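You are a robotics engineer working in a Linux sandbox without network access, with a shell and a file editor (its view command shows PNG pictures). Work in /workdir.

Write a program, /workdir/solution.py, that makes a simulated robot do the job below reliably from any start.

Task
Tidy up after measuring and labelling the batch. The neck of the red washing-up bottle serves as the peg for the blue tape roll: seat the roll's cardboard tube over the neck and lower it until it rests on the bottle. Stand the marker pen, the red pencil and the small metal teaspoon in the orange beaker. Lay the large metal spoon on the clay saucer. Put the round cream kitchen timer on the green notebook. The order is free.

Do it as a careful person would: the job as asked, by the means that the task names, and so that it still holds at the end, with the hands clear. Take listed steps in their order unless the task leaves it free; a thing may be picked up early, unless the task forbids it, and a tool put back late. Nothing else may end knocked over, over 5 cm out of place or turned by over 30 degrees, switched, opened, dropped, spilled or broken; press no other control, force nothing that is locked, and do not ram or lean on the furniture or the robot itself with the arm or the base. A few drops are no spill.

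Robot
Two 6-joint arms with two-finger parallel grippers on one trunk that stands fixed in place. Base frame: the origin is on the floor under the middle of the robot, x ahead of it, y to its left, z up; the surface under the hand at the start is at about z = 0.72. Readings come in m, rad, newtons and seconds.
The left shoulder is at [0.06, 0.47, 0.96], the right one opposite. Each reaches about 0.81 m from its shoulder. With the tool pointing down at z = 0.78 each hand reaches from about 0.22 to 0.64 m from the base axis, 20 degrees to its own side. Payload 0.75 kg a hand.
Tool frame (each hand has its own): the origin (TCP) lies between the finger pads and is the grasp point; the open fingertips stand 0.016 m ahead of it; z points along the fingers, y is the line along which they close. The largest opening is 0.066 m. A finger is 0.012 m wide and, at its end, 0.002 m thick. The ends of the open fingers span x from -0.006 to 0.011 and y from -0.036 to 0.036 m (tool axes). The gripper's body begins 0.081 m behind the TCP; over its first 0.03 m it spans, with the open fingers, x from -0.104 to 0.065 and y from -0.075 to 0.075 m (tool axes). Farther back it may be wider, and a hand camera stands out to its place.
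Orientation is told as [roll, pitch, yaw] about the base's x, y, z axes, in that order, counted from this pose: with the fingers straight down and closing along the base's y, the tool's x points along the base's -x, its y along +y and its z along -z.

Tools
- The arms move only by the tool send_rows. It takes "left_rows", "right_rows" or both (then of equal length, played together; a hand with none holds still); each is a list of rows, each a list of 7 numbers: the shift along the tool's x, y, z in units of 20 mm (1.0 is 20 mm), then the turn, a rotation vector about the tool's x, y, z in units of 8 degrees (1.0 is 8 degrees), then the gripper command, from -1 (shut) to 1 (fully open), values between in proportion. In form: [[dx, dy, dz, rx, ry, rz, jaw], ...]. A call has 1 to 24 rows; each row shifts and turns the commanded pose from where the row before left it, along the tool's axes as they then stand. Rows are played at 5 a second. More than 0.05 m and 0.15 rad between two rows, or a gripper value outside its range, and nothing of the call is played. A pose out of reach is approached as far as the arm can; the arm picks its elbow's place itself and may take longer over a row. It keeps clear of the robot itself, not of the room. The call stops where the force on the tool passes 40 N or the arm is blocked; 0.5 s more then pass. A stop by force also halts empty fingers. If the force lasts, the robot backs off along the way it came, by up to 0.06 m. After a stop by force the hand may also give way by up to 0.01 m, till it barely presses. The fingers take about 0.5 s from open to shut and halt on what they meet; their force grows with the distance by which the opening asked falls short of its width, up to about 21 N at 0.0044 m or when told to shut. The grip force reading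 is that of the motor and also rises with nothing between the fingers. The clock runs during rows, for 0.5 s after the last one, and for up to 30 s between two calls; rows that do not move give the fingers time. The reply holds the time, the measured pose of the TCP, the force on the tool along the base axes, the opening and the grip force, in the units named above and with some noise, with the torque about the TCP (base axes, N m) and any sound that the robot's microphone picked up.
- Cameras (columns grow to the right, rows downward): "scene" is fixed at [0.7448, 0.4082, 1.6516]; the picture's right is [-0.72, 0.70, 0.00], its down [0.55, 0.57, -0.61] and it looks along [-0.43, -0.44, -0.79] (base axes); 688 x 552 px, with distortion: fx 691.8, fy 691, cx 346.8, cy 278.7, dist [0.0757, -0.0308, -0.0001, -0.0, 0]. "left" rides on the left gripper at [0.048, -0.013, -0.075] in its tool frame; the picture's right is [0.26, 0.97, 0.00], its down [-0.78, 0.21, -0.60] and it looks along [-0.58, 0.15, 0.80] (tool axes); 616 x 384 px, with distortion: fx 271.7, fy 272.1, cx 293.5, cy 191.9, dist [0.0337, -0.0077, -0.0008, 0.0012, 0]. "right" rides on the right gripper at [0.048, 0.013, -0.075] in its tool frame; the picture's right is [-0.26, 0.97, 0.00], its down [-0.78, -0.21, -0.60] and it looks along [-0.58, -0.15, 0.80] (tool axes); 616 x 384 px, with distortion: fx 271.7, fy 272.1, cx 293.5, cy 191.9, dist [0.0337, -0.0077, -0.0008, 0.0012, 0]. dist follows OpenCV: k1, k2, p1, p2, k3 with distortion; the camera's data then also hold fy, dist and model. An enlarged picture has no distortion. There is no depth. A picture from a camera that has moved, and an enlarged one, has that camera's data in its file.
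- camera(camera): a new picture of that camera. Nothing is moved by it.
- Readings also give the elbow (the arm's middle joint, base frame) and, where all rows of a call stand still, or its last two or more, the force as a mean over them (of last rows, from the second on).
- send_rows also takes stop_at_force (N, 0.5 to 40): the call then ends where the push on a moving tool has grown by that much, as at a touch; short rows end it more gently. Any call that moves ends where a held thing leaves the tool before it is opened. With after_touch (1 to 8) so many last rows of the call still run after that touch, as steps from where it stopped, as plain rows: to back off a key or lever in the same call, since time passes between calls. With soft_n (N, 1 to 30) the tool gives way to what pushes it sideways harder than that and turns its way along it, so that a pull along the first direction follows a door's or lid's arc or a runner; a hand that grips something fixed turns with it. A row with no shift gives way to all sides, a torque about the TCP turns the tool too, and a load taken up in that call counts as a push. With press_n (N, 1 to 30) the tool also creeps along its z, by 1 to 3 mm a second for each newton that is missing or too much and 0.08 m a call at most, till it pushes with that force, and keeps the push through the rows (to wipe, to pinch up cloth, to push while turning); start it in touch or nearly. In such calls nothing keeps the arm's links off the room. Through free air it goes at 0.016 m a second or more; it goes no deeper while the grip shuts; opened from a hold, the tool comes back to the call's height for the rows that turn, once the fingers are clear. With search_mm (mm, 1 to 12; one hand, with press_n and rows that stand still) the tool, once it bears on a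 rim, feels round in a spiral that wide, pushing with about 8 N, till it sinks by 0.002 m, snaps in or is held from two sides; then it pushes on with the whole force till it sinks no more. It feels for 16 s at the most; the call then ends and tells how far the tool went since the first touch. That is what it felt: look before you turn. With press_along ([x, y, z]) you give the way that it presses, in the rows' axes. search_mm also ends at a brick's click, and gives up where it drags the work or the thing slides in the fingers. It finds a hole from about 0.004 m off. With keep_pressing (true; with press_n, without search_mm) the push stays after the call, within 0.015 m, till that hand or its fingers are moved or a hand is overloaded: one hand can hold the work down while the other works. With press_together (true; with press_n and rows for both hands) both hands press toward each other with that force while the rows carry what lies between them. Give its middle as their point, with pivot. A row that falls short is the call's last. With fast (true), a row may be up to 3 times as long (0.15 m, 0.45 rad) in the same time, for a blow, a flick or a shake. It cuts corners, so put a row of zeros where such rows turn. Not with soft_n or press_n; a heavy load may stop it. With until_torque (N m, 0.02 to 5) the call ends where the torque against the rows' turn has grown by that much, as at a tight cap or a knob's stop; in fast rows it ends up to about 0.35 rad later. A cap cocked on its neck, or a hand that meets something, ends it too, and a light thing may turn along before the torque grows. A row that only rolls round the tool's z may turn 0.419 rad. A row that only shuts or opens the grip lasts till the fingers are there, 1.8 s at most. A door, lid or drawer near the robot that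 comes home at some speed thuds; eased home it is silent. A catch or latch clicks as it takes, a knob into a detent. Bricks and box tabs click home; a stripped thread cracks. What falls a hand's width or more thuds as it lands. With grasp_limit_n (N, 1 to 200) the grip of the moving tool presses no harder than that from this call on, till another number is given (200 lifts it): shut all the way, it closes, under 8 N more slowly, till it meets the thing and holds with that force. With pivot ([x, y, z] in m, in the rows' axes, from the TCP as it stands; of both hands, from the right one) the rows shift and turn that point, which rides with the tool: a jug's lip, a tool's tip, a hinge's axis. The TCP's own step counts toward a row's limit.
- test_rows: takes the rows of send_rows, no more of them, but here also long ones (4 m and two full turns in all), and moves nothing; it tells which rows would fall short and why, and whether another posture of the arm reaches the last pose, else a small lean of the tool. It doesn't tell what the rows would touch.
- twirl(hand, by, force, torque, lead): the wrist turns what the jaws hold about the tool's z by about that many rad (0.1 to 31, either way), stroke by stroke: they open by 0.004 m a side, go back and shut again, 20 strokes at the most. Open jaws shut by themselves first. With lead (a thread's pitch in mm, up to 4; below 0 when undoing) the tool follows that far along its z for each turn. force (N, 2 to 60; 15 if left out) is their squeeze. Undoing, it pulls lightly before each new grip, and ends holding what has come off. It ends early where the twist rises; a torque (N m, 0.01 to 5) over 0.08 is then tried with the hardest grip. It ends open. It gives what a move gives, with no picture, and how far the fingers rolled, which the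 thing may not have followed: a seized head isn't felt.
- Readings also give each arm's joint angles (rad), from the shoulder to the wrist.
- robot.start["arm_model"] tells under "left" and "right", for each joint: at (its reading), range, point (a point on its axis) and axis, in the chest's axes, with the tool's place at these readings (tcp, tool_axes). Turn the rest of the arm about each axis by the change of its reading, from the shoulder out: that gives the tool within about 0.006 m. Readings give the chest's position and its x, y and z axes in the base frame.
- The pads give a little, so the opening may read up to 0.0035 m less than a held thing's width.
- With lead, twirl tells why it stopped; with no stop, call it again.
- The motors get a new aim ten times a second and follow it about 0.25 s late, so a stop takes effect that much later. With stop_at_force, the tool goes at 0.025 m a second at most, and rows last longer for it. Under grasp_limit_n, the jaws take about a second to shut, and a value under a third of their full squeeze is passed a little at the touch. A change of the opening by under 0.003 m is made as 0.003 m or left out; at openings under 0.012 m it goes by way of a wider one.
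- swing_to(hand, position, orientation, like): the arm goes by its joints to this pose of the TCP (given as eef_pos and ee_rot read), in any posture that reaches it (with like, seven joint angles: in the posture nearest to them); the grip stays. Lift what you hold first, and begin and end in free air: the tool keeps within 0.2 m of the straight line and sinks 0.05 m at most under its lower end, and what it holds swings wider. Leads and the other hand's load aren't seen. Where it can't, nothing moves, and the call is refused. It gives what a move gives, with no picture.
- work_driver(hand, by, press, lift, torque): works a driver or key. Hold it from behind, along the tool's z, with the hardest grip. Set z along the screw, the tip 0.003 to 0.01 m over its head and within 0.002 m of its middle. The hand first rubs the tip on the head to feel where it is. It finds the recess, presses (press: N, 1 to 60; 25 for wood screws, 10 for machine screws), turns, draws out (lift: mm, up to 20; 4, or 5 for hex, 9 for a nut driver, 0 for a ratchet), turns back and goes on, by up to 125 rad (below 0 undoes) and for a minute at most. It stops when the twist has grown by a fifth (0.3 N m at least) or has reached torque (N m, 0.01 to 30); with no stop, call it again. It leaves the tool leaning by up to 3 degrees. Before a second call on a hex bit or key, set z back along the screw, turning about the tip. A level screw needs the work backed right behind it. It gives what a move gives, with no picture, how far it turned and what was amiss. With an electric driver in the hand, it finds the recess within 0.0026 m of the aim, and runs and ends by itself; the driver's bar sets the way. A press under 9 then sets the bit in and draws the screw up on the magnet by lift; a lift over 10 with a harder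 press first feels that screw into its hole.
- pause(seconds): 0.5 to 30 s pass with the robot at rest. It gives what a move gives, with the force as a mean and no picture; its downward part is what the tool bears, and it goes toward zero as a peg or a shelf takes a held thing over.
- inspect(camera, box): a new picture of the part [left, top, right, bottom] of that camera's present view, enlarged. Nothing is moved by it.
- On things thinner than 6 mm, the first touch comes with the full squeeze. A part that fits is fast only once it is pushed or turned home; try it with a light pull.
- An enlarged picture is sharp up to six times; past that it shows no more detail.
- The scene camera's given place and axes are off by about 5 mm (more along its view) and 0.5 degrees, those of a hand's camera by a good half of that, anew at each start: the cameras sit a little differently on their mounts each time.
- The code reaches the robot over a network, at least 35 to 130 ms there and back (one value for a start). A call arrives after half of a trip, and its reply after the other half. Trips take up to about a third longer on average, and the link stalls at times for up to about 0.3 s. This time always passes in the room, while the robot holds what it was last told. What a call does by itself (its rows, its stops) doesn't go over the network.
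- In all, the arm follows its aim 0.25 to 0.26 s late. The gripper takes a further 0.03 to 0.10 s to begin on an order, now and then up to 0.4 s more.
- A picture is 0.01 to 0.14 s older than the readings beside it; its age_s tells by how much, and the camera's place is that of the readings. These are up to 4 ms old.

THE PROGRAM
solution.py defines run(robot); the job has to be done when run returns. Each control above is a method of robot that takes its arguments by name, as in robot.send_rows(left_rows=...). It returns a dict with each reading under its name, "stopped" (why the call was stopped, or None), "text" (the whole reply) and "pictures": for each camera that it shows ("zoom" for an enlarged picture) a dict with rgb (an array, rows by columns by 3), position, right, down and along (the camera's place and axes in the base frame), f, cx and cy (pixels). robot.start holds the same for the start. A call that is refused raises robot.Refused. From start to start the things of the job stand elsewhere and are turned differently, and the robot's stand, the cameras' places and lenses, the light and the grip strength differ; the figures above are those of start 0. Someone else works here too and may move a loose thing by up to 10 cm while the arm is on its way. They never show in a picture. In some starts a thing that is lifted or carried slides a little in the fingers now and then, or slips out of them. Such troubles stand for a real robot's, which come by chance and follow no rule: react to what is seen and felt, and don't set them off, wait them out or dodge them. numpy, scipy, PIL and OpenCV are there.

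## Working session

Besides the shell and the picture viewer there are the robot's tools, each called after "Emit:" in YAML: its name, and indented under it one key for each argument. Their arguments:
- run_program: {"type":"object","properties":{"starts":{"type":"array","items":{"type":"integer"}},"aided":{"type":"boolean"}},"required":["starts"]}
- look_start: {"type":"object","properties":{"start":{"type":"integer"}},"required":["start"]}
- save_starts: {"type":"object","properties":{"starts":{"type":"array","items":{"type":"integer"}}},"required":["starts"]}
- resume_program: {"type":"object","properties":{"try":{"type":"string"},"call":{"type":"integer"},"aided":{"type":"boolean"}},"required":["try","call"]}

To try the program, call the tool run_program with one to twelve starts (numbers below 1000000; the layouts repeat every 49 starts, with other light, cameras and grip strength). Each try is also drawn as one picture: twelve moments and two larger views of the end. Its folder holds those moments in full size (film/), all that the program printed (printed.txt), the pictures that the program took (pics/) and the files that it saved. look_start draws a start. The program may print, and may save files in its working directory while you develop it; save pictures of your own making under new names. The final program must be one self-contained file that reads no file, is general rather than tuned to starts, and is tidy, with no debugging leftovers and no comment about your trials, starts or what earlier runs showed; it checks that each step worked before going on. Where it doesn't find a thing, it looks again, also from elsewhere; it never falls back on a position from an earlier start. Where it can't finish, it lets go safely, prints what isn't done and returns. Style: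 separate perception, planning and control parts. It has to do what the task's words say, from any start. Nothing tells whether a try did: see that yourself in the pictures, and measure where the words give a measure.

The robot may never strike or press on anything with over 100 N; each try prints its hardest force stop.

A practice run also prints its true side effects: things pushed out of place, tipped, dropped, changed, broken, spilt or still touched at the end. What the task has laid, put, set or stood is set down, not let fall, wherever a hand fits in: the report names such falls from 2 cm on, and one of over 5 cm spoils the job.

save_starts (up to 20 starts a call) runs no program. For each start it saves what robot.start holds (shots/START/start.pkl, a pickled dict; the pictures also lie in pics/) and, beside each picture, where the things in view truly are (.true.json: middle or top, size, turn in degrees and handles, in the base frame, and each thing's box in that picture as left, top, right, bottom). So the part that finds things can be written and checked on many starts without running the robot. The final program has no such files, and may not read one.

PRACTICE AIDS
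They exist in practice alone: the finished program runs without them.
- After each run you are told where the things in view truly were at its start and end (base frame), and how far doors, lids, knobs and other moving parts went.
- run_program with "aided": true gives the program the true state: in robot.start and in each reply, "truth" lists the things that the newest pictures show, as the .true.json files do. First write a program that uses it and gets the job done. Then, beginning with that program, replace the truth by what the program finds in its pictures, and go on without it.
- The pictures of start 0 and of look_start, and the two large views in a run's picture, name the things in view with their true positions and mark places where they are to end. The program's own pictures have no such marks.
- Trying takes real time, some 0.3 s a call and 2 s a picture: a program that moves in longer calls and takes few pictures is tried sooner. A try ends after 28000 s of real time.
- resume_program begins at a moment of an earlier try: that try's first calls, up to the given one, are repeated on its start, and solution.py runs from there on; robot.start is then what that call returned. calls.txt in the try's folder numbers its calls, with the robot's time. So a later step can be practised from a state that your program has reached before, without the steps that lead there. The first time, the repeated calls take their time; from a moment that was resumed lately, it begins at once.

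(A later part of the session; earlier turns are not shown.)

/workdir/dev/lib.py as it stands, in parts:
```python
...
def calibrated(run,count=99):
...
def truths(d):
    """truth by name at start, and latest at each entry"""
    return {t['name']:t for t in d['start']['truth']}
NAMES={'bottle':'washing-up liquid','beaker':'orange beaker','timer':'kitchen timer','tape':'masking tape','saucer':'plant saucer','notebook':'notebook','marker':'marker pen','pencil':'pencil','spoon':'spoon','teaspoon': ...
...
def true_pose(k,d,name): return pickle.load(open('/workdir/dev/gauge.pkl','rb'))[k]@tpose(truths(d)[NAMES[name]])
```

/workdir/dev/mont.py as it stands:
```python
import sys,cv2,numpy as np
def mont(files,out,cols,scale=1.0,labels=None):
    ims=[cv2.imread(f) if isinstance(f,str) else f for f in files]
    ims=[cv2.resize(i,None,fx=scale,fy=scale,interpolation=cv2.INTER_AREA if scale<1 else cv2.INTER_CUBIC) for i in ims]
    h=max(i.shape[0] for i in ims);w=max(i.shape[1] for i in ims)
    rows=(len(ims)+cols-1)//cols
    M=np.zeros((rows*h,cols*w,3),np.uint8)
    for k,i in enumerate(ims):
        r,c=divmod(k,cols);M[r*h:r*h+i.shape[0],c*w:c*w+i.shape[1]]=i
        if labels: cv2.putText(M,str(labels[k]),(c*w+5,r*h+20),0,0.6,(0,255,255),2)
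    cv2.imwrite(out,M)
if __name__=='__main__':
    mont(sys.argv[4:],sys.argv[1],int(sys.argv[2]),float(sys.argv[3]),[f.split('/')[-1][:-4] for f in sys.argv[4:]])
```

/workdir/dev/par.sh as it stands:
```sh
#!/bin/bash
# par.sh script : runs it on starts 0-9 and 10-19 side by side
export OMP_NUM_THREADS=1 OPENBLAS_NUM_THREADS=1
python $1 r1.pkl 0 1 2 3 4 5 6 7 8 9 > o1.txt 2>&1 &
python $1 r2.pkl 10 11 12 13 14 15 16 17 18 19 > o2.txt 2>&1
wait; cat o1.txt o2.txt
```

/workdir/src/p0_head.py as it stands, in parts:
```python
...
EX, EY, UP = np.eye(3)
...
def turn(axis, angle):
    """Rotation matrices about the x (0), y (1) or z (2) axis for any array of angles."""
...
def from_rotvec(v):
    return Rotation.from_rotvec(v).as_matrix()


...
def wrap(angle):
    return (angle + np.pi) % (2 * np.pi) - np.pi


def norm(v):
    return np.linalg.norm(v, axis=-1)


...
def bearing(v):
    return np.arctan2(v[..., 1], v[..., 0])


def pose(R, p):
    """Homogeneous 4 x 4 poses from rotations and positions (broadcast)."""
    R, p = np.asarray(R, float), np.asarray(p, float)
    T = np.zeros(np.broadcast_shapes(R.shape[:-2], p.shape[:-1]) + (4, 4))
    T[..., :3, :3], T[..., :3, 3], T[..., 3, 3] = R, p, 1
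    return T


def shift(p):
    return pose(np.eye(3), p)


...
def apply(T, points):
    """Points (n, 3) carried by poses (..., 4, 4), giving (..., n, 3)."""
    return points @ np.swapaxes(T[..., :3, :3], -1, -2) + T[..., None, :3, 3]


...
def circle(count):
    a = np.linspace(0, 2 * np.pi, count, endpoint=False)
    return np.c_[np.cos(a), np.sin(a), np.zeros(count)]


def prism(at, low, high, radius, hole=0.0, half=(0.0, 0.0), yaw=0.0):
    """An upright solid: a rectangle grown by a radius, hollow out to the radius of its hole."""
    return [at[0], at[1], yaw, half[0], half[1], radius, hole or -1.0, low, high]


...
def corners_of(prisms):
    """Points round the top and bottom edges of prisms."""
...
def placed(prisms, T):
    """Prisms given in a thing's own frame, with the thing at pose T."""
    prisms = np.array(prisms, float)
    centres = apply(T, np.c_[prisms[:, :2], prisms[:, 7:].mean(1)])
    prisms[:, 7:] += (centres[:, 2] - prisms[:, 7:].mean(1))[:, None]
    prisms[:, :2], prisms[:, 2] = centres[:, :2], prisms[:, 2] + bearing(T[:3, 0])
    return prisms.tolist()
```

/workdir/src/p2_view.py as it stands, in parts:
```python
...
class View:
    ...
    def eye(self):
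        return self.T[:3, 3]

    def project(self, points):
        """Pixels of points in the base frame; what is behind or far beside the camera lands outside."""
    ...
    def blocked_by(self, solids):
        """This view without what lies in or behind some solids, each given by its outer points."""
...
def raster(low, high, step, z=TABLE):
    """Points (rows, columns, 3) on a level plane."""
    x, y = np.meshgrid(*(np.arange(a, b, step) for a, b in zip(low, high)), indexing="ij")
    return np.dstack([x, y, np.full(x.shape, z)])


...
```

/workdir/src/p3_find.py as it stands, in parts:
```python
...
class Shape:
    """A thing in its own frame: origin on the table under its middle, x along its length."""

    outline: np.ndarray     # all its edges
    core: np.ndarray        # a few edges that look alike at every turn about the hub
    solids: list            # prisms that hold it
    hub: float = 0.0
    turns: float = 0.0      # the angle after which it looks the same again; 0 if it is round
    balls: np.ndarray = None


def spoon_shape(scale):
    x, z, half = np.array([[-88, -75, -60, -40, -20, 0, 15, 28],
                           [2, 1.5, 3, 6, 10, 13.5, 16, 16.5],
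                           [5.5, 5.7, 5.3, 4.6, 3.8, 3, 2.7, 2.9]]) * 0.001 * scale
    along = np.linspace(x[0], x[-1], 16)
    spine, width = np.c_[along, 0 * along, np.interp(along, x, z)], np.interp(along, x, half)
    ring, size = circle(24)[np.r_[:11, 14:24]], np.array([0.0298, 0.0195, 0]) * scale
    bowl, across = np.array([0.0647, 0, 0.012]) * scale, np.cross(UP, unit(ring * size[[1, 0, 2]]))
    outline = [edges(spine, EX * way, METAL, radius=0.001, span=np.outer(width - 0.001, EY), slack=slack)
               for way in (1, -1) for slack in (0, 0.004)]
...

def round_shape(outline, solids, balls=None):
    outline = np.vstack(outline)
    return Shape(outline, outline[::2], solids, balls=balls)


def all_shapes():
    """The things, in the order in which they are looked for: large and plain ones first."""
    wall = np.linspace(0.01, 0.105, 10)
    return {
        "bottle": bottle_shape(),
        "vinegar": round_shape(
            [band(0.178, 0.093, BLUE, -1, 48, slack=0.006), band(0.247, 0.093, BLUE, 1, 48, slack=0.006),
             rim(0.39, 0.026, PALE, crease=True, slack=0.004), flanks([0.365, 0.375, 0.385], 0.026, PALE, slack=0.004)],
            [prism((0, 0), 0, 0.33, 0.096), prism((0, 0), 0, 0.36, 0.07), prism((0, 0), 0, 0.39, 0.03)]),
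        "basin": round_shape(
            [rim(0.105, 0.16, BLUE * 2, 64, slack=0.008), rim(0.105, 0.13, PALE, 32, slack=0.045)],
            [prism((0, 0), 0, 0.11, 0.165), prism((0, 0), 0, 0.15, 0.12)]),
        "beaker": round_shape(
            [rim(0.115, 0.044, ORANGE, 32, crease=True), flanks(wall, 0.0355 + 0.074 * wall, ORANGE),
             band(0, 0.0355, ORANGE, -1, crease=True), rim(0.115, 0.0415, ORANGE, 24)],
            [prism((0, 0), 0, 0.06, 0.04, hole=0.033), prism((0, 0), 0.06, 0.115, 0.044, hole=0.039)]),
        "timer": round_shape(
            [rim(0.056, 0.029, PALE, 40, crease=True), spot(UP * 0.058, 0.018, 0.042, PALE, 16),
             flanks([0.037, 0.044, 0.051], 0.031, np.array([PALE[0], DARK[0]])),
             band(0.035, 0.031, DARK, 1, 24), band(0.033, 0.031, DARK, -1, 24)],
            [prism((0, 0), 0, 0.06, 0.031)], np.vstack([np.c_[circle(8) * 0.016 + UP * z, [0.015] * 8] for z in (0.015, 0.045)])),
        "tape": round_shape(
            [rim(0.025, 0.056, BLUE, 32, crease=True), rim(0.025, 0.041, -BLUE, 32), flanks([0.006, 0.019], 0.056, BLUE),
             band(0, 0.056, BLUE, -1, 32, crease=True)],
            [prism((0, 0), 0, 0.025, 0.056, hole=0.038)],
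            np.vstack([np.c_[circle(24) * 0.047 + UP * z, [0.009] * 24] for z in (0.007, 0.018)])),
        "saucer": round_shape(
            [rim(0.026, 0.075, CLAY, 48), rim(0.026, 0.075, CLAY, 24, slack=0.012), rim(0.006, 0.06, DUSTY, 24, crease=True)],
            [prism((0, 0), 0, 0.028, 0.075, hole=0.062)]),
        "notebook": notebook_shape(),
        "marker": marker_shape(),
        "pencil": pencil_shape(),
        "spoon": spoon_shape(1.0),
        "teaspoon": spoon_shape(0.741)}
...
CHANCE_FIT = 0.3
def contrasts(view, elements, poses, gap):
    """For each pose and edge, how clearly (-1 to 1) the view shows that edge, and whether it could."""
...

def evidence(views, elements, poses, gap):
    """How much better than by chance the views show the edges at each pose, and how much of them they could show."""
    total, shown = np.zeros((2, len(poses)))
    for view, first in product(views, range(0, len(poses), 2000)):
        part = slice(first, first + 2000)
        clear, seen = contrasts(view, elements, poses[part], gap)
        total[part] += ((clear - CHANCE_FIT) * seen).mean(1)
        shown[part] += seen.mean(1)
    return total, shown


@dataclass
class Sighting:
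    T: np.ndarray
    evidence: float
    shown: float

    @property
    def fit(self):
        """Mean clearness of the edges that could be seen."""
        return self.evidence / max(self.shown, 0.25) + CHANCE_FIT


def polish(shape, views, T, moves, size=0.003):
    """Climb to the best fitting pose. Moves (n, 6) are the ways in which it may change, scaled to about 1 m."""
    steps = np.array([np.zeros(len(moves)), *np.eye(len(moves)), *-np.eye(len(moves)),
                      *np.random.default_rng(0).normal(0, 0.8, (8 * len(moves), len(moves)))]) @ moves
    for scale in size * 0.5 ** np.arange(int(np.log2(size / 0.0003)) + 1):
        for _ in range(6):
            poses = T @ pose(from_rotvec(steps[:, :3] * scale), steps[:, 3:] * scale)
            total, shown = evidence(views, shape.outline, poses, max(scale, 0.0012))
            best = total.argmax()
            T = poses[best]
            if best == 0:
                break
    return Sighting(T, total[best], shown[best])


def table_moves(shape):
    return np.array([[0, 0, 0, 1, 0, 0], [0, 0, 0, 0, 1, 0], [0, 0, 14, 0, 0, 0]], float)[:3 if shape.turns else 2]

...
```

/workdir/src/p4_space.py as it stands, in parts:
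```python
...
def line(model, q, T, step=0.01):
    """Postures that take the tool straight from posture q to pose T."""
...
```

View /workdir/dev/m.png

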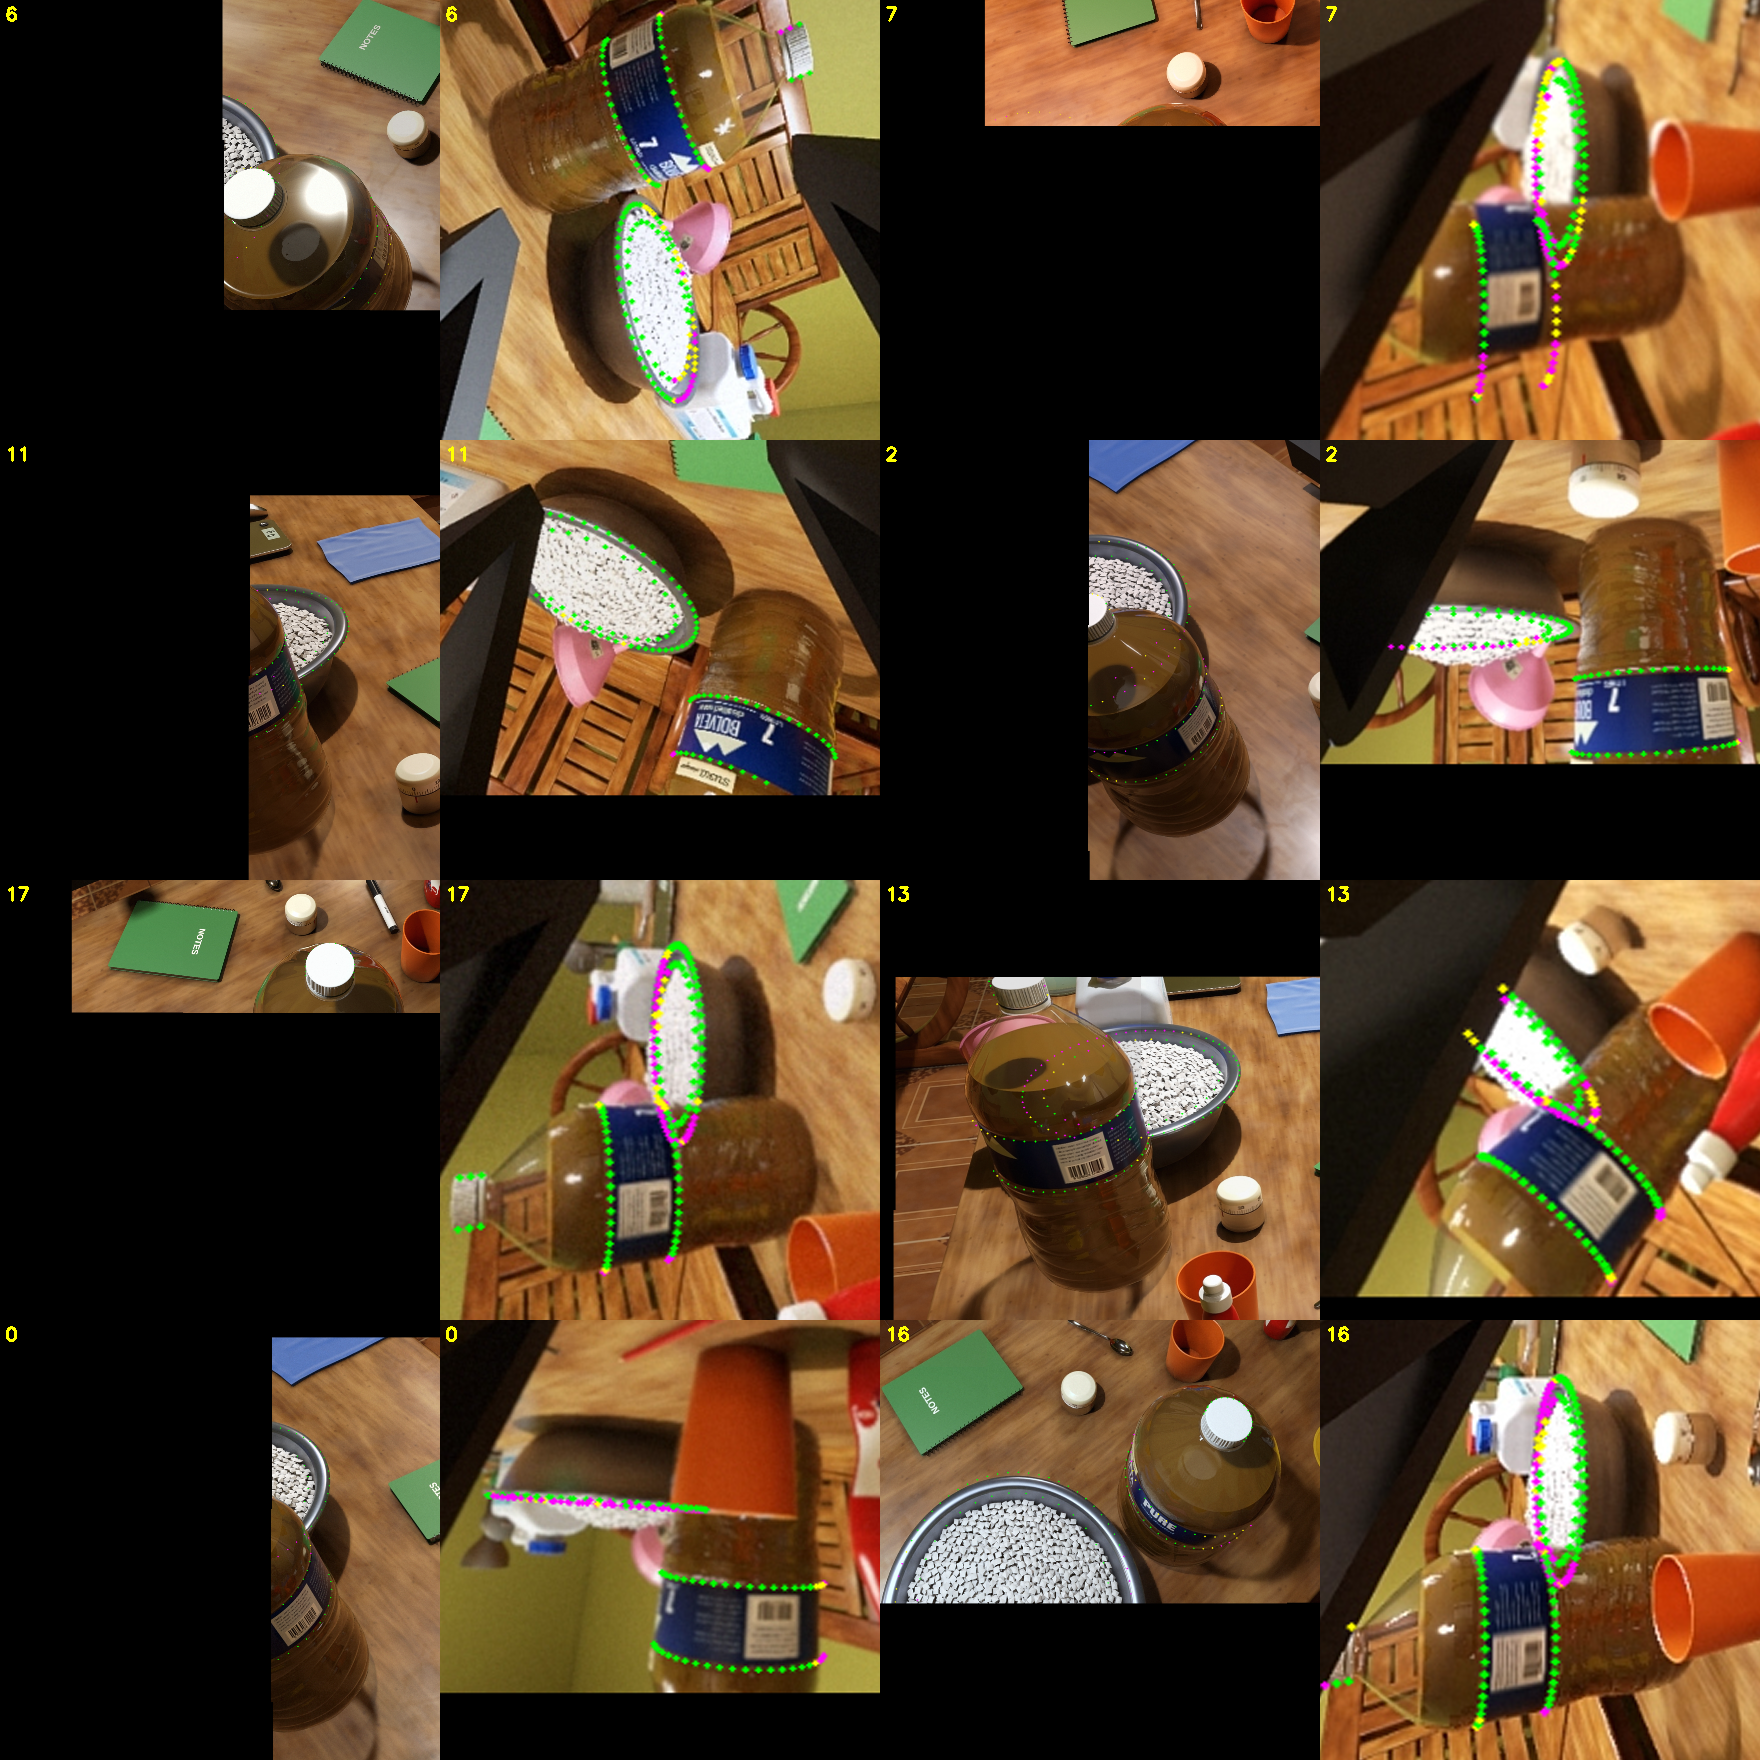

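```bash
cd /workdir && python - <<'EOF'
p='src/p3_find.py';s=open(p).read()
s=s.replace('''    balls: np.ndarray = None

''','''    balls: np.ndarray = None
    region: tuple = ((0.19, -0.68), (0.78, 0.48))

    @property
    def height(self):
        return max(solid[-1] for solid in self.solids)

    @property
    def width(self):
        return norm(corners_of(self.solids)[:, :2]).max()

''')
s=s.replace('''def round_shape(outline, solids, balls=None):
    outline = np.vstack(outline)
    return Shape(outline, outline[::2], solids, balls=balls)''','''def round_shape(outline, solids, **more):
    outline = np.vstack(outline)
    return Shape(outline, outline[::2], solids, **more)''')
s=s.replace("prism((0, 0), 0, 0.39, 0.03)]),","prism((0, 0), 0, 0.39, 0.03)],\n            region=((0.64, -0.46), (0.86, -0.11))),")
s=s.replace("prism((0, 0), 0, 0.15, 0.12)]),","prism((0, 0), 0, 0.15, 0.12)], region=((0.6, -0.74), (0.82, -0.4))),")
s=s.replace("0.031)], np.vstack(","0.031)],\n            balls=np.vstack(").replace("            np.vstack([np.c_[circle(24) * 0.047","            balls=np.vstack([np.c_[circle(24) * 0.047")
s=s[:s.index('def evidence(')]+'''def evidence(views, elements, poses, gap):
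    """How much better than by chance the views show the edges at each pose, and how much of them they could show.
    A view counts by its sharpness at that place."""
    total, shown = np.zeros((2, len(poses)))
    middles = apply(poses, np.float64(elements[:, 0].mean(0, keepdims=True)))[:, 0]
    extent = norm(np.ptp(elements[:, 0], axis=0)) / 2
    for view in views:
        pixel = norm(middles - view.eye) / view.focal[0]
        beside = np.abs(view.project(middles) - view.size / 2) - view.size / 2
        inside = np.flatnonzero(beside.max(1) < 1.5 * extent / pixel)
        for part in np.array_split(inside, len(inside) // 1500 + 1) if len(inside) else ():
            clear, seen = contrasts(view, elements, poses[part], gap)
            weight = 1.3 / (1 + (pixel[part] / max(0.001, 0.012 * extent)) ** 2)
            total[part] += weight * ((clear - CHANCE_FIT) * seen).mean(1)
            shown[part] += weight * seen.mean(1)
    return total, shown


@dataclass
class Sighting:
    T: np.ndarray
    evidence: float
    shown: float

    @property
    def fit(self):
        """Mean clearness of the edges that could be seen; it is low where few could."""
        return self.evidence / max(self.shown, 0.35) + CHANCE_FIT


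def polish(shape, views, T, moves, size=0.003):
    """Climb to the best fitting pose. Moves (n, 6) are the ways in which it may change, each about 1 m long."""
    steps = np.array([np.zeros(len(moves)), *np.eye(len(moves)), *-np.eye(len(moves)),
                      *np.random.default_rng(0).normal(0, 0.8, (8 * len(moves), len(moves)))]) @ moves
    for scale in size * 0.5 ** np.arange(int(np.log2(size / 0.0003)) + 1):
        for _ in range(6):
            poses = T @ pose(from_rotvec(steps[:, :3] * scale), steps[:, 3:] * scale)
            total, shown = evidence(views, shape.outline, poses, max(scale, 0.0012))
            best = total.argmax()
            T = poses[best]
            if best == 0:
                break
    return Sighting(T, total[best], shown[best])


def level_moves(shape):
    return np.array([[0, 0, 0, 1, 0, 0], [0, 0, 0, 0, 1, 0], [0, 0, 1 / shape.width, 0, 0, 0]])[:3 if shape.turns else 2]


def best_of(values, count):
    return np.argsort(-values)[:count]


def likeliest(shape, views, poses, count=4):
    """A few distinct poses, out of many, that fit the views best."""
    if len(poses) > 3000:
        poses = poses[best_of(evidence(views, shape.outline[::3], poses, 0.004)[0], 2000)]
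    poses, found = poses[best_of(evidence(views, shape.outline, poses, 0.003)[0], 2000)], []
    while len(poses) and len(found) < count:
        found.append(poses[0])
        marks = apply(poses, np.outer([-1, 1], EX if shape.turns else UP) * 0.05)
        poses = poses[norm(marks - marks[0]).max(1) > 0.012]
    return found


def level_poses(shape, views, spots):
    """Poses worth trying for a thing that stands or lies as usual, with its hub on one of the spots."""
    spots = spots[best_of(evidence(views, shape.core, shift(spots - EX * shape.hub), 0.004)[0], 400)]
    yaws = np.arange(0, shape.turns + 1e-6, 0.06)
    return (pose(turn(2, yaws), spots[:, None]) @ shift(-EX * shape.hub)).reshape(-1, 4, 4)


def search(shape, leading, views, spots):
    """The best sighting of a thing on a level. The leading views propose and all views judge."""
    starts = likeliest(shape, leading, level_poses(shape, leading, spots))
    return max((polish(shape, views, T, level_moves(shape)) for T in starts), key=lambda s: s.evidence)
'''
open(p,'w').write(s)
EOF
cd dev; cat > t21.py <<'EOF'
from lib import *
import sys,time
SH=all_shapes();R={}
for k in map(int,sys.argv[2:]):
    d,rig,views=calibrated(k);tr=truths(d);solids=[];line=[];t0=time.time()
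    L=[v for v in views if v.cam=='left'][:8];Rr=[v for v in views if v.cam=='right'][:8]
    vs=[views[0]]+L+Rr;del views
    for name,sh in SH.items():
        spots=raster(*sh.region,0.004 if name in NAMES else 0.008).reshape(-1,3)
        s=search(sh,vs[:1] if name in NAMES else vs,vs,spots)
        if name in NAMES:
            T=true_pose(k,d,name);e=norm(s.T[:2,3]-T[:2,3])*1000;a=np.degrees(wrap((bearing(s.T[:3,0])-bearing(T[:3,0]))*2*np.pi/sh.turns))*sh.turns/2/np.pi if sh.turns else 0
            bad=e>4 or abs(a)>(3 if name!='bottle' else 12)
            line.append('%s %d'%(name[:3],s.fit*100)+(' !!%d,%d'%(e,a) if bad else ''))
        else: line.append('%s %d(%d,%d,%.1f)'%(name[:3],s.fit*100,s.T[0,3]*100,s.T[1,3]*100,s.shown))
        R[k,name]=s
        if s.fit>0.45 and name not in ('notebook','saucer'): vs=[v.blocked_by([corners_of(placed(sh.solids,s.T))]) for v in vs]
    print(k,*line,'%.0fs'%(time.time()-t0),flush=True)
pickle.dump({k:(s.T,s.evidence,s.shown) for k,s in R.items()},open(sys.argv[1],'wb'))
EOF
./par.sh t21.py
```

```text
0 bot 73 vin 83(74,-30,0.7) bas 73(68,-57,1.4) bea 69 tim 69 tap 80 sau 74 not 96 mar 51 pen 72 spo 80 tea 60 !!159,5 8s
1 bot 64 vin 80(73,-21,0.9) bas 71(67,-49,2.4) bea 54 tim 62 tap 85 sau 79 not 90 mar 80 pen 72 spo 73 tea 46 !!166,105 8s
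2 bot 76 vin 75(67,-26,1.1) bas 65(62,-54,1.5) bea 70 tim 62 tap 49 sau 84 not 91 mar 80 pen 78 spo 83 tea 70 8s
3 bot 70 vin 82(72,-31,0.7) bas 75(67,-58,1.1) bea 74 tim 62 tap 80 sau 78 not 90 !!5,0 mar 75 pen 73 spo 66 tea 46 !!35,-173 8s
4 bot 78 vin 75(72,-30,1.0) bas 66(68,-57,1.4) bea 69 tim 54 tap 73 sau 80 not 90 mar 77 pen 61 !!9,-179 spo 80 tea 70 8s
5 bot 76 vin 63(72,-20,1.4) bas 66(68,-48,2.4) bea 74 tim 55 tap 70 sau 74 not 84 !!4,0 mar 79 pen 68 spo 57 !!4,0 tea 77 8s
6 bot 80 !!0,-12 vin 70(72,-31,1.8) bas 75(67,-58,2.2) bea 72 tim 57 tap 70 sau 76 not 91 !!5,0 mar 78 pen 69 spo 71 tea 78 9s
7 bot 73 vin 81(73,-31,1.2) bas 64(68,-57,1.9) bea 80 tim 62 tap 73 sau 75 not 92 !!5,0 mar 34 !!309,-126 pen 74 spo 50 tea 71 7s
8 bot 72 vin 80(72,-20,1.8) bas 72(67,-48,4.5) bea 77 tim 62 tap 78 sau 84 not 94 mar 77 pen 79 spo 69 tea 58 !!190,-149 8s
9 bot 73 vin 78(73,-20,1.3) bas 77(68,-47,2.6) bea 75 tim 63 tap 77 sau 76 not 93 mar 79 pen 76 spo 71 tea 70 8s
10 bot 73 vin 74(73,-30,1.8) bas 70(68,-58,1.9) bea 70 tim 58 tap 74 sau 81 not 92 mar 78 pen 60 spo 64 !!4,-1 tea 70 8s
11 bot 72 vin 88(73,-20,1.4) bas 83(68,-47,2.5) bea 74 tim 65 tap 79 sau 80 not 94 !!5,0 mar 79 pen 72 spo 51 !!8,0 tea 41 !!193,22 8s
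12 bot 72 vin 79(73,-20,1.8) bas 71(68,-47,2.6) bea 71 tim 59 tap 78 sau 71 not 91 mar 73 pen 75 spo 66 !!6,0 tea 77 8s
13 bot 67 vin 77(72,-30,1.3) bas 75(67,-57,1.6) bea 74 tim 64 tap 77 sau 78 not 95 mar 74 pen 72 spo 70 tea 67 8s
14 bot 70 vin 84(77,-26,1.1) bas 68(72,-53,2.0) bea 76 tim 59 tap 81 sau 78 not 94 !!6,0 mar 81 pen 77 spo 77 tea 73 8s
15 bot 74 vin 69(73,-36,1.1) bas 72(68,-62,1.3) bea 74 tim 64 tap 83 sau 80 not 95 mar 82 pen 83 spo 75 !!5,-1 tea 62 !!210,-57 8s
16 bot 75 vin 75(77,-25,1.5) bas 71(72,-52,4.0) bea 75 tim 59 tap 77 sau 74 not 94 !!4,0 mar 80 pen 77 spo 76 tea 71 8s
17 bot 69 vin 80(73,-21,1.4) bas 62(67,-49,1.9) bea 76 tim 60 tap 79 sau 74 not 92 !!4,0 mar 81 pen 77 spo 48 !!235,95 tea 37 !!242,78 8s
18 bot 51 vin 68(73,-35,1.7) bas 64(68,-62,2.4) bea 66 tim 57 tap 73 sau 71 not 85 !!5,0 mar 77 pen 62 spo 67 tea 68 8s
19 bot 69 vin 77(73,-31,1.7) bas 77(68,-58,2.9) bea 76 tim 55 tap 68 sau 79 not 90 !!5,0 mar 73 pen 72 spo 72 tea 76 9s
```

```bash
cd /workdir; ls; ls src dev; wc -l src/*; cat build.sh; cat src/p0_head.py src/p1_kin.py
```

```text
__pycache__
build.sh
dev
pics
runs
shots
solution.py
src
start0
dev:
__pycache__
b.png
chk.py
collect.py
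data
diffs.pkl
fitk.py
g.png
gauge.pkl
geo.py
h.png
kin.py
lib.py
m.png
m0.png
m1.png
m12.png
m6.png
mkdata.py
mont.py
mos.png
o1.txt
o2.txt
par.sh
r1.pkl
r2.pkl
reg.py
t1.py
t10.py
t11.py
t12.py
t13.py
t14.py
t15.py
t16.py
t17.py
t18.py
t19.py
t2.py
t20.py
t21.py
t3.py
t4.py
t5.py
t6.py
t7.py
t8.py
t9.py
z10.png
z3.png

src:
p0_head.py
p1_kin.py
p2_view.py
p3_find.py
p4_space.py
p6_ctrl.py
  150 src/p0_head.py
  100 src/p1_kin.py
  298 src/p2_view.py
  284 src/p3_find.py
  114 src/p4_space.py
  172 src/p6_ctrl.py
 1118 total
#!/bin/bash
cd /workdir; cat src/p[0-9]*.py "$@" > solution.py; python -m py_compile solution.py && wc -l solution.py
"""Tidy the table: tape roll on the bottle, pens and teaspoon in the beaker, spoon on the saucer, timer on the notebook."""
from copy import copy
from dataclasses import dataclass, field, replace
from itertools import product

import cv2
import numpy as np
from scipy import ndimage
from scipy.optimize import least_squares, minimize
from scipy.spatial.transform import Rotation

TABLE = 0.72
SIDES = ("left", "right")
EX, EY, UP = np.eye(3)
DOWN = np.diag([-1.0, 1.0, -1.0])


class Trouble(Exception):
    """A step did not work out; the job looks again and retries."""


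class Stopped(Trouble):
    """The robot ended a move early."""


# ======================================================================================
# Geometry
# ======================================================================================

def turn(axis, angle):
    """Rotation matrices about the x (0), y (1) or z (2) axis for any array of angles."""
    angle = np.asarray(angle, float)
    i, j = (axis + 1) % 3, (axis + 2) % 3
    R = np.zeros(angle.shape + (3, 3))
    R[..., axis, axis] = 1
    R[..., i, i] = R[..., j, j] = np.cos(angle)
    R[..., j, i] = np.sin(angle)
    R[..., i, j] = -np.sin(angle)
    return R


def from_rotvec(v):
    return Rotation.from_rotvec(v).as_matrix()


def to_rotvec(R):
    return Rotation.from_matrix(R).as_rotvec()


def wrap(angle):
    return (angle + np.pi) % (2 * np.pi) - np.pi


def norm(v):
    return np.linalg.norm(v, axis=-1)


def unit(v):
    return v / np.maximum(norm(v), 1e-12)[..., None]


def bearing(v):
    return np.arctan2(v[..., 1], v[..., 0])


def pose(R, p):
    """Homogeneous 4 x 4 poses from rotations and positions (broadcast)."""
    R, p = np.asarray(R, float), np.asarray(p, float)
    T = np.zeros(np.broadcast_shapes(R.shape[:-2], p.shape[:-1]) + (4, 4))
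    T[..., :3, :3], T[..., :3, 3], T[..., 3, 3] = R, p, 1
    return T


def shift(p):
    return pose(np.eye(3), p)


def inverse(T):
    Rt = np.swapaxes(T[..., :3, :3], -1, -2)
    return pose(Rt, -(Rt @ T[..., :3, 3:])[..., 0])


def apply(T, points):
    """Points (n, 3) carried by poses (..., 4, 4), giving (..., n, 3)."""
    return points @ np.swapaxes(T[..., :3, :3], -1, -2) + T[..., None, :3, 3]


def nudged(T, twist):
    """The pose turned about its own origin and shifted, both along the base axes."""
    return pose(from_rotvec(twist[:3]) @ T[:3, :3], T[:3, 3] + twist[3:])


def twist_between(A, B):
    """The twist that nudges pose A into pose B."""
    spin = to_rotvec(B[..., :3, :3] @ np.swapaxes(A[..., :3, :3], -1, -2))
    return np.concatenate([spin, B[..., :3, 3] - A[..., :3, 3]], -1)


def tool_axes(heading, lean, spin=0.0):
    """Tool axes that lean from straight down toward a heading, spun about the fingers."""
    return turn(2, heading) @ turn(1, -np.asarray(lean, float)) @ DOWN @ turn(2, spin)


def combinations(*values):
    """Every combination of the given values, as one flat array for each of them."""
    return [g.ravel() for g in np.meshgrid(*values, indexing="ij")]


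def circle(count):
    a = np.linspace(0, 2 * np.pi, count, endpoint=False)
    return np.c_[np.cos(a), np.sin(a), np.zeros(count)]


def prism(at, low, high, radius, hole=0.0, half=(0.0, 0.0), yaw=0.0):
    """An upright solid: a rectangle grown by a radius, hollow out to the radius of its hole."""
    return [at[0], at[1], yaw, half[0], half[1], radius, hole or -1.0, low, high]


def distance_to(prisms, points):
    """Signed distance from points (..., 3) to the nearest prism."""
    nearest = np.full(points.shape[:-1], 1.0, np.float32)
    x, y, z = (np.ascontiguousarray(points[..., k], np.float32) for k in range(3))
    for px, py, yaw, half_x, half_y, radius, hole, low, high in np.float32(prisms):
        dx, dy = x - px, y - py
        if half_x or half_y:
            c, s = np.cos(yaw), np.sin(yaw)
            dx, dy = np.maximum(np.abs(c * dx + s * dy) - half_x, 0), np.maximum(np.abs(c * dy - s * dx) - half_y, 0)
        out = np.sqrt(dx * dx + dy * dy)
        side, up = np.maximum(out - radius, hole - out), np.maximum(low - z, z - high)
        outside = np.sqrt(np.maximum(side, 0) ** 2 + np.maximum(up, 0) ** 2)
        np.minimum(nearest, outside + np.minimum(np.maximum(side, up), 0), out=nearest)
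    return nearest


def corners_of(prisms):
    """Points round the top and bottom edges of prisms."""
    points, ring = [], circle(24)
    for x, y, yaw, half_x, half_y, radius, _, low, high in prisms:
        edge = (ring * radius + np.sign(ring + 1e-9) * [half_x, half_y, 0]) @ turn(2, yaw).T
        points += [edge + [x, y, low], edge + [x, y, high]]
    return np.vstack(points)


def placed(prisms, T):
    """Prisms given in a thing's own frame, with the thing at pose T."""
    prisms = np.array(prisms, float)
    centres = apply(T, np.c_[prisms[:, :2], prisms[:, 7:].mean(1)])
    prisms[:, 7:] += (centres[:, 2] - prisms[:, 7:].mean(1))[:, None]
    prisms[:, :2], prisms[:, 2] = centres[:, :2], prisms[:, 2] + bearing(T[:3, 0])
    return prisms.tolist()

# ======================================================================================
# Robot model
# ======================================================================================

FULL_OPENING = 0.066
TIP = 0.016


class Kinematics:
    """One arm. The errors hold joint offsets, base shift and tilt, link lengths, sag and the camera's mount."""

    UPPER, FORE, TOOL = np.array([0.0595, 0.0, 0.3]), 0.3, 0.1997
    LOW = np.array([-1.9, -1.6, 0.42, -2.98, -1.7, -2.98])
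    HIGH = np.array([1.9, 1.17, 2.9, 2.98, 2.1, 2.98])
    ERROR_COUNT = 23

    def __init__(self, shoulder, errors=None):
        e = np.zeros(self.ERROR_COUNT) if errors is None else errors
        self.shoulder = np.asarray(shoulder, float)
        self.offsets = e[:6]
        self.base = pose(from_rotvec([e[9], e[10], 0]), self.shoulder + e[6:9])
        self.upper = self.UPPER * (1 + e[11] / norm(self.UPPER))
        self.fore = self.FORE + e[12]
        self.give = e[13:17]
        self.mount = e[17:23]

    def sag(self, q):
        """Extra bend of the joints under the arm's own weight."""
        upper, fore = np.sin(q[..., 1] + 0.2), np.sin(q[..., 1] + q[..., 2])
        along = np.cos(q[..., 1] + q[..., 2])
        hand = fore * np.cos(q[..., 4]) + along * np.sin(q[..., 4]) * np.cos(q[..., 3])
        roll = -fore * np.sin(q[..., 4]) * np.sin(q[..., 3])
        pitch = fore * np.cos(q[..., 4]) * np.cos(q[..., 3]) + along * np.sin(q[..., 4])
        elbow = fore + 0.2 * hand
        bend = np.zeros(q.shape)
        bend[..., 1:5] = np.stack([1.6 * upper + elbow, elbow, roll, pitch], -1) * self.give
        return bend

    def chain(self, q):
        """Elbow, wrist and tool pose for joint readings (..., 6)."""
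        q = np.asarray(q, float) + self.offsets
        q = q + self.sag(q)
        R = self.base[:3, :3] @ turn(2, q[..., 0]) @ turn(1, q[..., 1])
        elbow = self.base[:3, 3] + R @ self.upper
        R = R @ turn(1, q[..., 2])
        wrist = elbow + R[..., 2] * self.fore
        R = R @ turn(2, q[..., 3]) @ turn(1, q[..., 4]) @ turn(2, q[..., 5])
        return elbow, wrist, pose(R, wrist + R[..., 2] * self.TOOL)

    def forward(self, q):
        return self.chain(q)[2]

    def solve(self, T):
        """Both wrist postures (..., 2, 6) that reach the poses; out of reach gives a straight elbow."""
        T = inverse(self.base) @ T
        w = T[..., :3, 3] - T[..., :3, 2] * self.TOOL
        out, a, b = np.hypot(w[..., 0], w[..., 1]), norm(self.upper), self.fore
        bend = np.arccos(np.clip((norm(w) ** 2 - a * a - b * b) / (2 * a * b), -1, 1))
        crank = np.arctan2(self.upper[0], self.upper[2])
        q0 = np.arctan2(w[..., 1], w[..., 0])
        q1 = np.arctan2(out, w[..., 2]) - np.arctan2(b * np.sin(bend), a + b * np.cos(bend)) - crank
        q2 = bend + crank
        M = np.swapaxes(turn(2, q0) @ turn(1, q1 + q2), -1, -2) @ T[..., :3, :3]
        q3, q5 = np.arctan2(M[..., 1, 2], M[..., 0, 2]), np.arctan2(M[..., 2, 1], -M[..., 2, 0])
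        q4 = np.arccos(np.clip(M[..., 2, 2], -1, 1))
        q = np.stack([np.stack([q0, q1, q2, q3, q4, q5], -1),
                      np.stack([q0, q1, q2, q3 + np.pi, -q4, q5 + np.pi], -1)], -2)
        return wrap(q - self.sag(q) - self.offsets)

    def solve_near(self, T, near):
        """The posture next to a given one that reaches the pose, counted on from it without jumps."""
        step = wrap(self.solve(T) - np.asarray(near)[..., None, :])
        best = np.abs(step).sum(-1).argmin(-1)
        return near + np.take_along_axis(step, best[..., None, None], -2)[..., 0, :]

    def margin(self, q):
        """How far the joints are from their limits (rad); below zero is out of reach."""
        return np.minimum(q - self.LOW, self.HIGH - q).min(-1)

    def jacobian(self, q):
        T = self.forward(np.vstack([q, q + 1e-4 * np.eye(6)]))
        return np.array([twist_between(T[0], B) for B in T[1:]]).T / 1e-4


def hand_balls(side, opening):
    """Balls (x, y, z, radius) in the tool frame that cover the fingers, and those for the rest of the hand."""
    fingers = []
    for back, sign in product((0.002, 0.009, 0.018, 0.029, 0.042, 0.056, 0.07), (-1, 1)):
        radius = min(0.001 + 0.17 * back, 0.011)
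        half_width = 0.0053 + 0.31 * back - radius
        y = sign * (opening / 2 + 0.085 * back + radius)
        fingers += [(0.002 + k * half_width, y, TIP - back, radius) for k in (-1, 0, 1)]
    body = [(x, y, -0.091, 0.017) for x in (-0.011, 0.011) for y in np.linspace(-0.064, 0.064, 7)]
    body += [(0.051, -0.013 if side == "left" else 0.013, -0.084, 0.016), (0.03, 0, -0.09, 0.014),
             (-0.008, 0, -0.115, 0.036), (-0.05, 0, -0.122, 0.02), (-0.075, 0, -0.12, 0.027),
             (-0.092, -0.01, -0.108, 0.021), (-0.092, 0.01, -0.108, 0.021),
             (0, 0, -0.155, 0.04), (0, 0, -0.2, 0.038)]
    return np.array(fingers), np.array(body)
```

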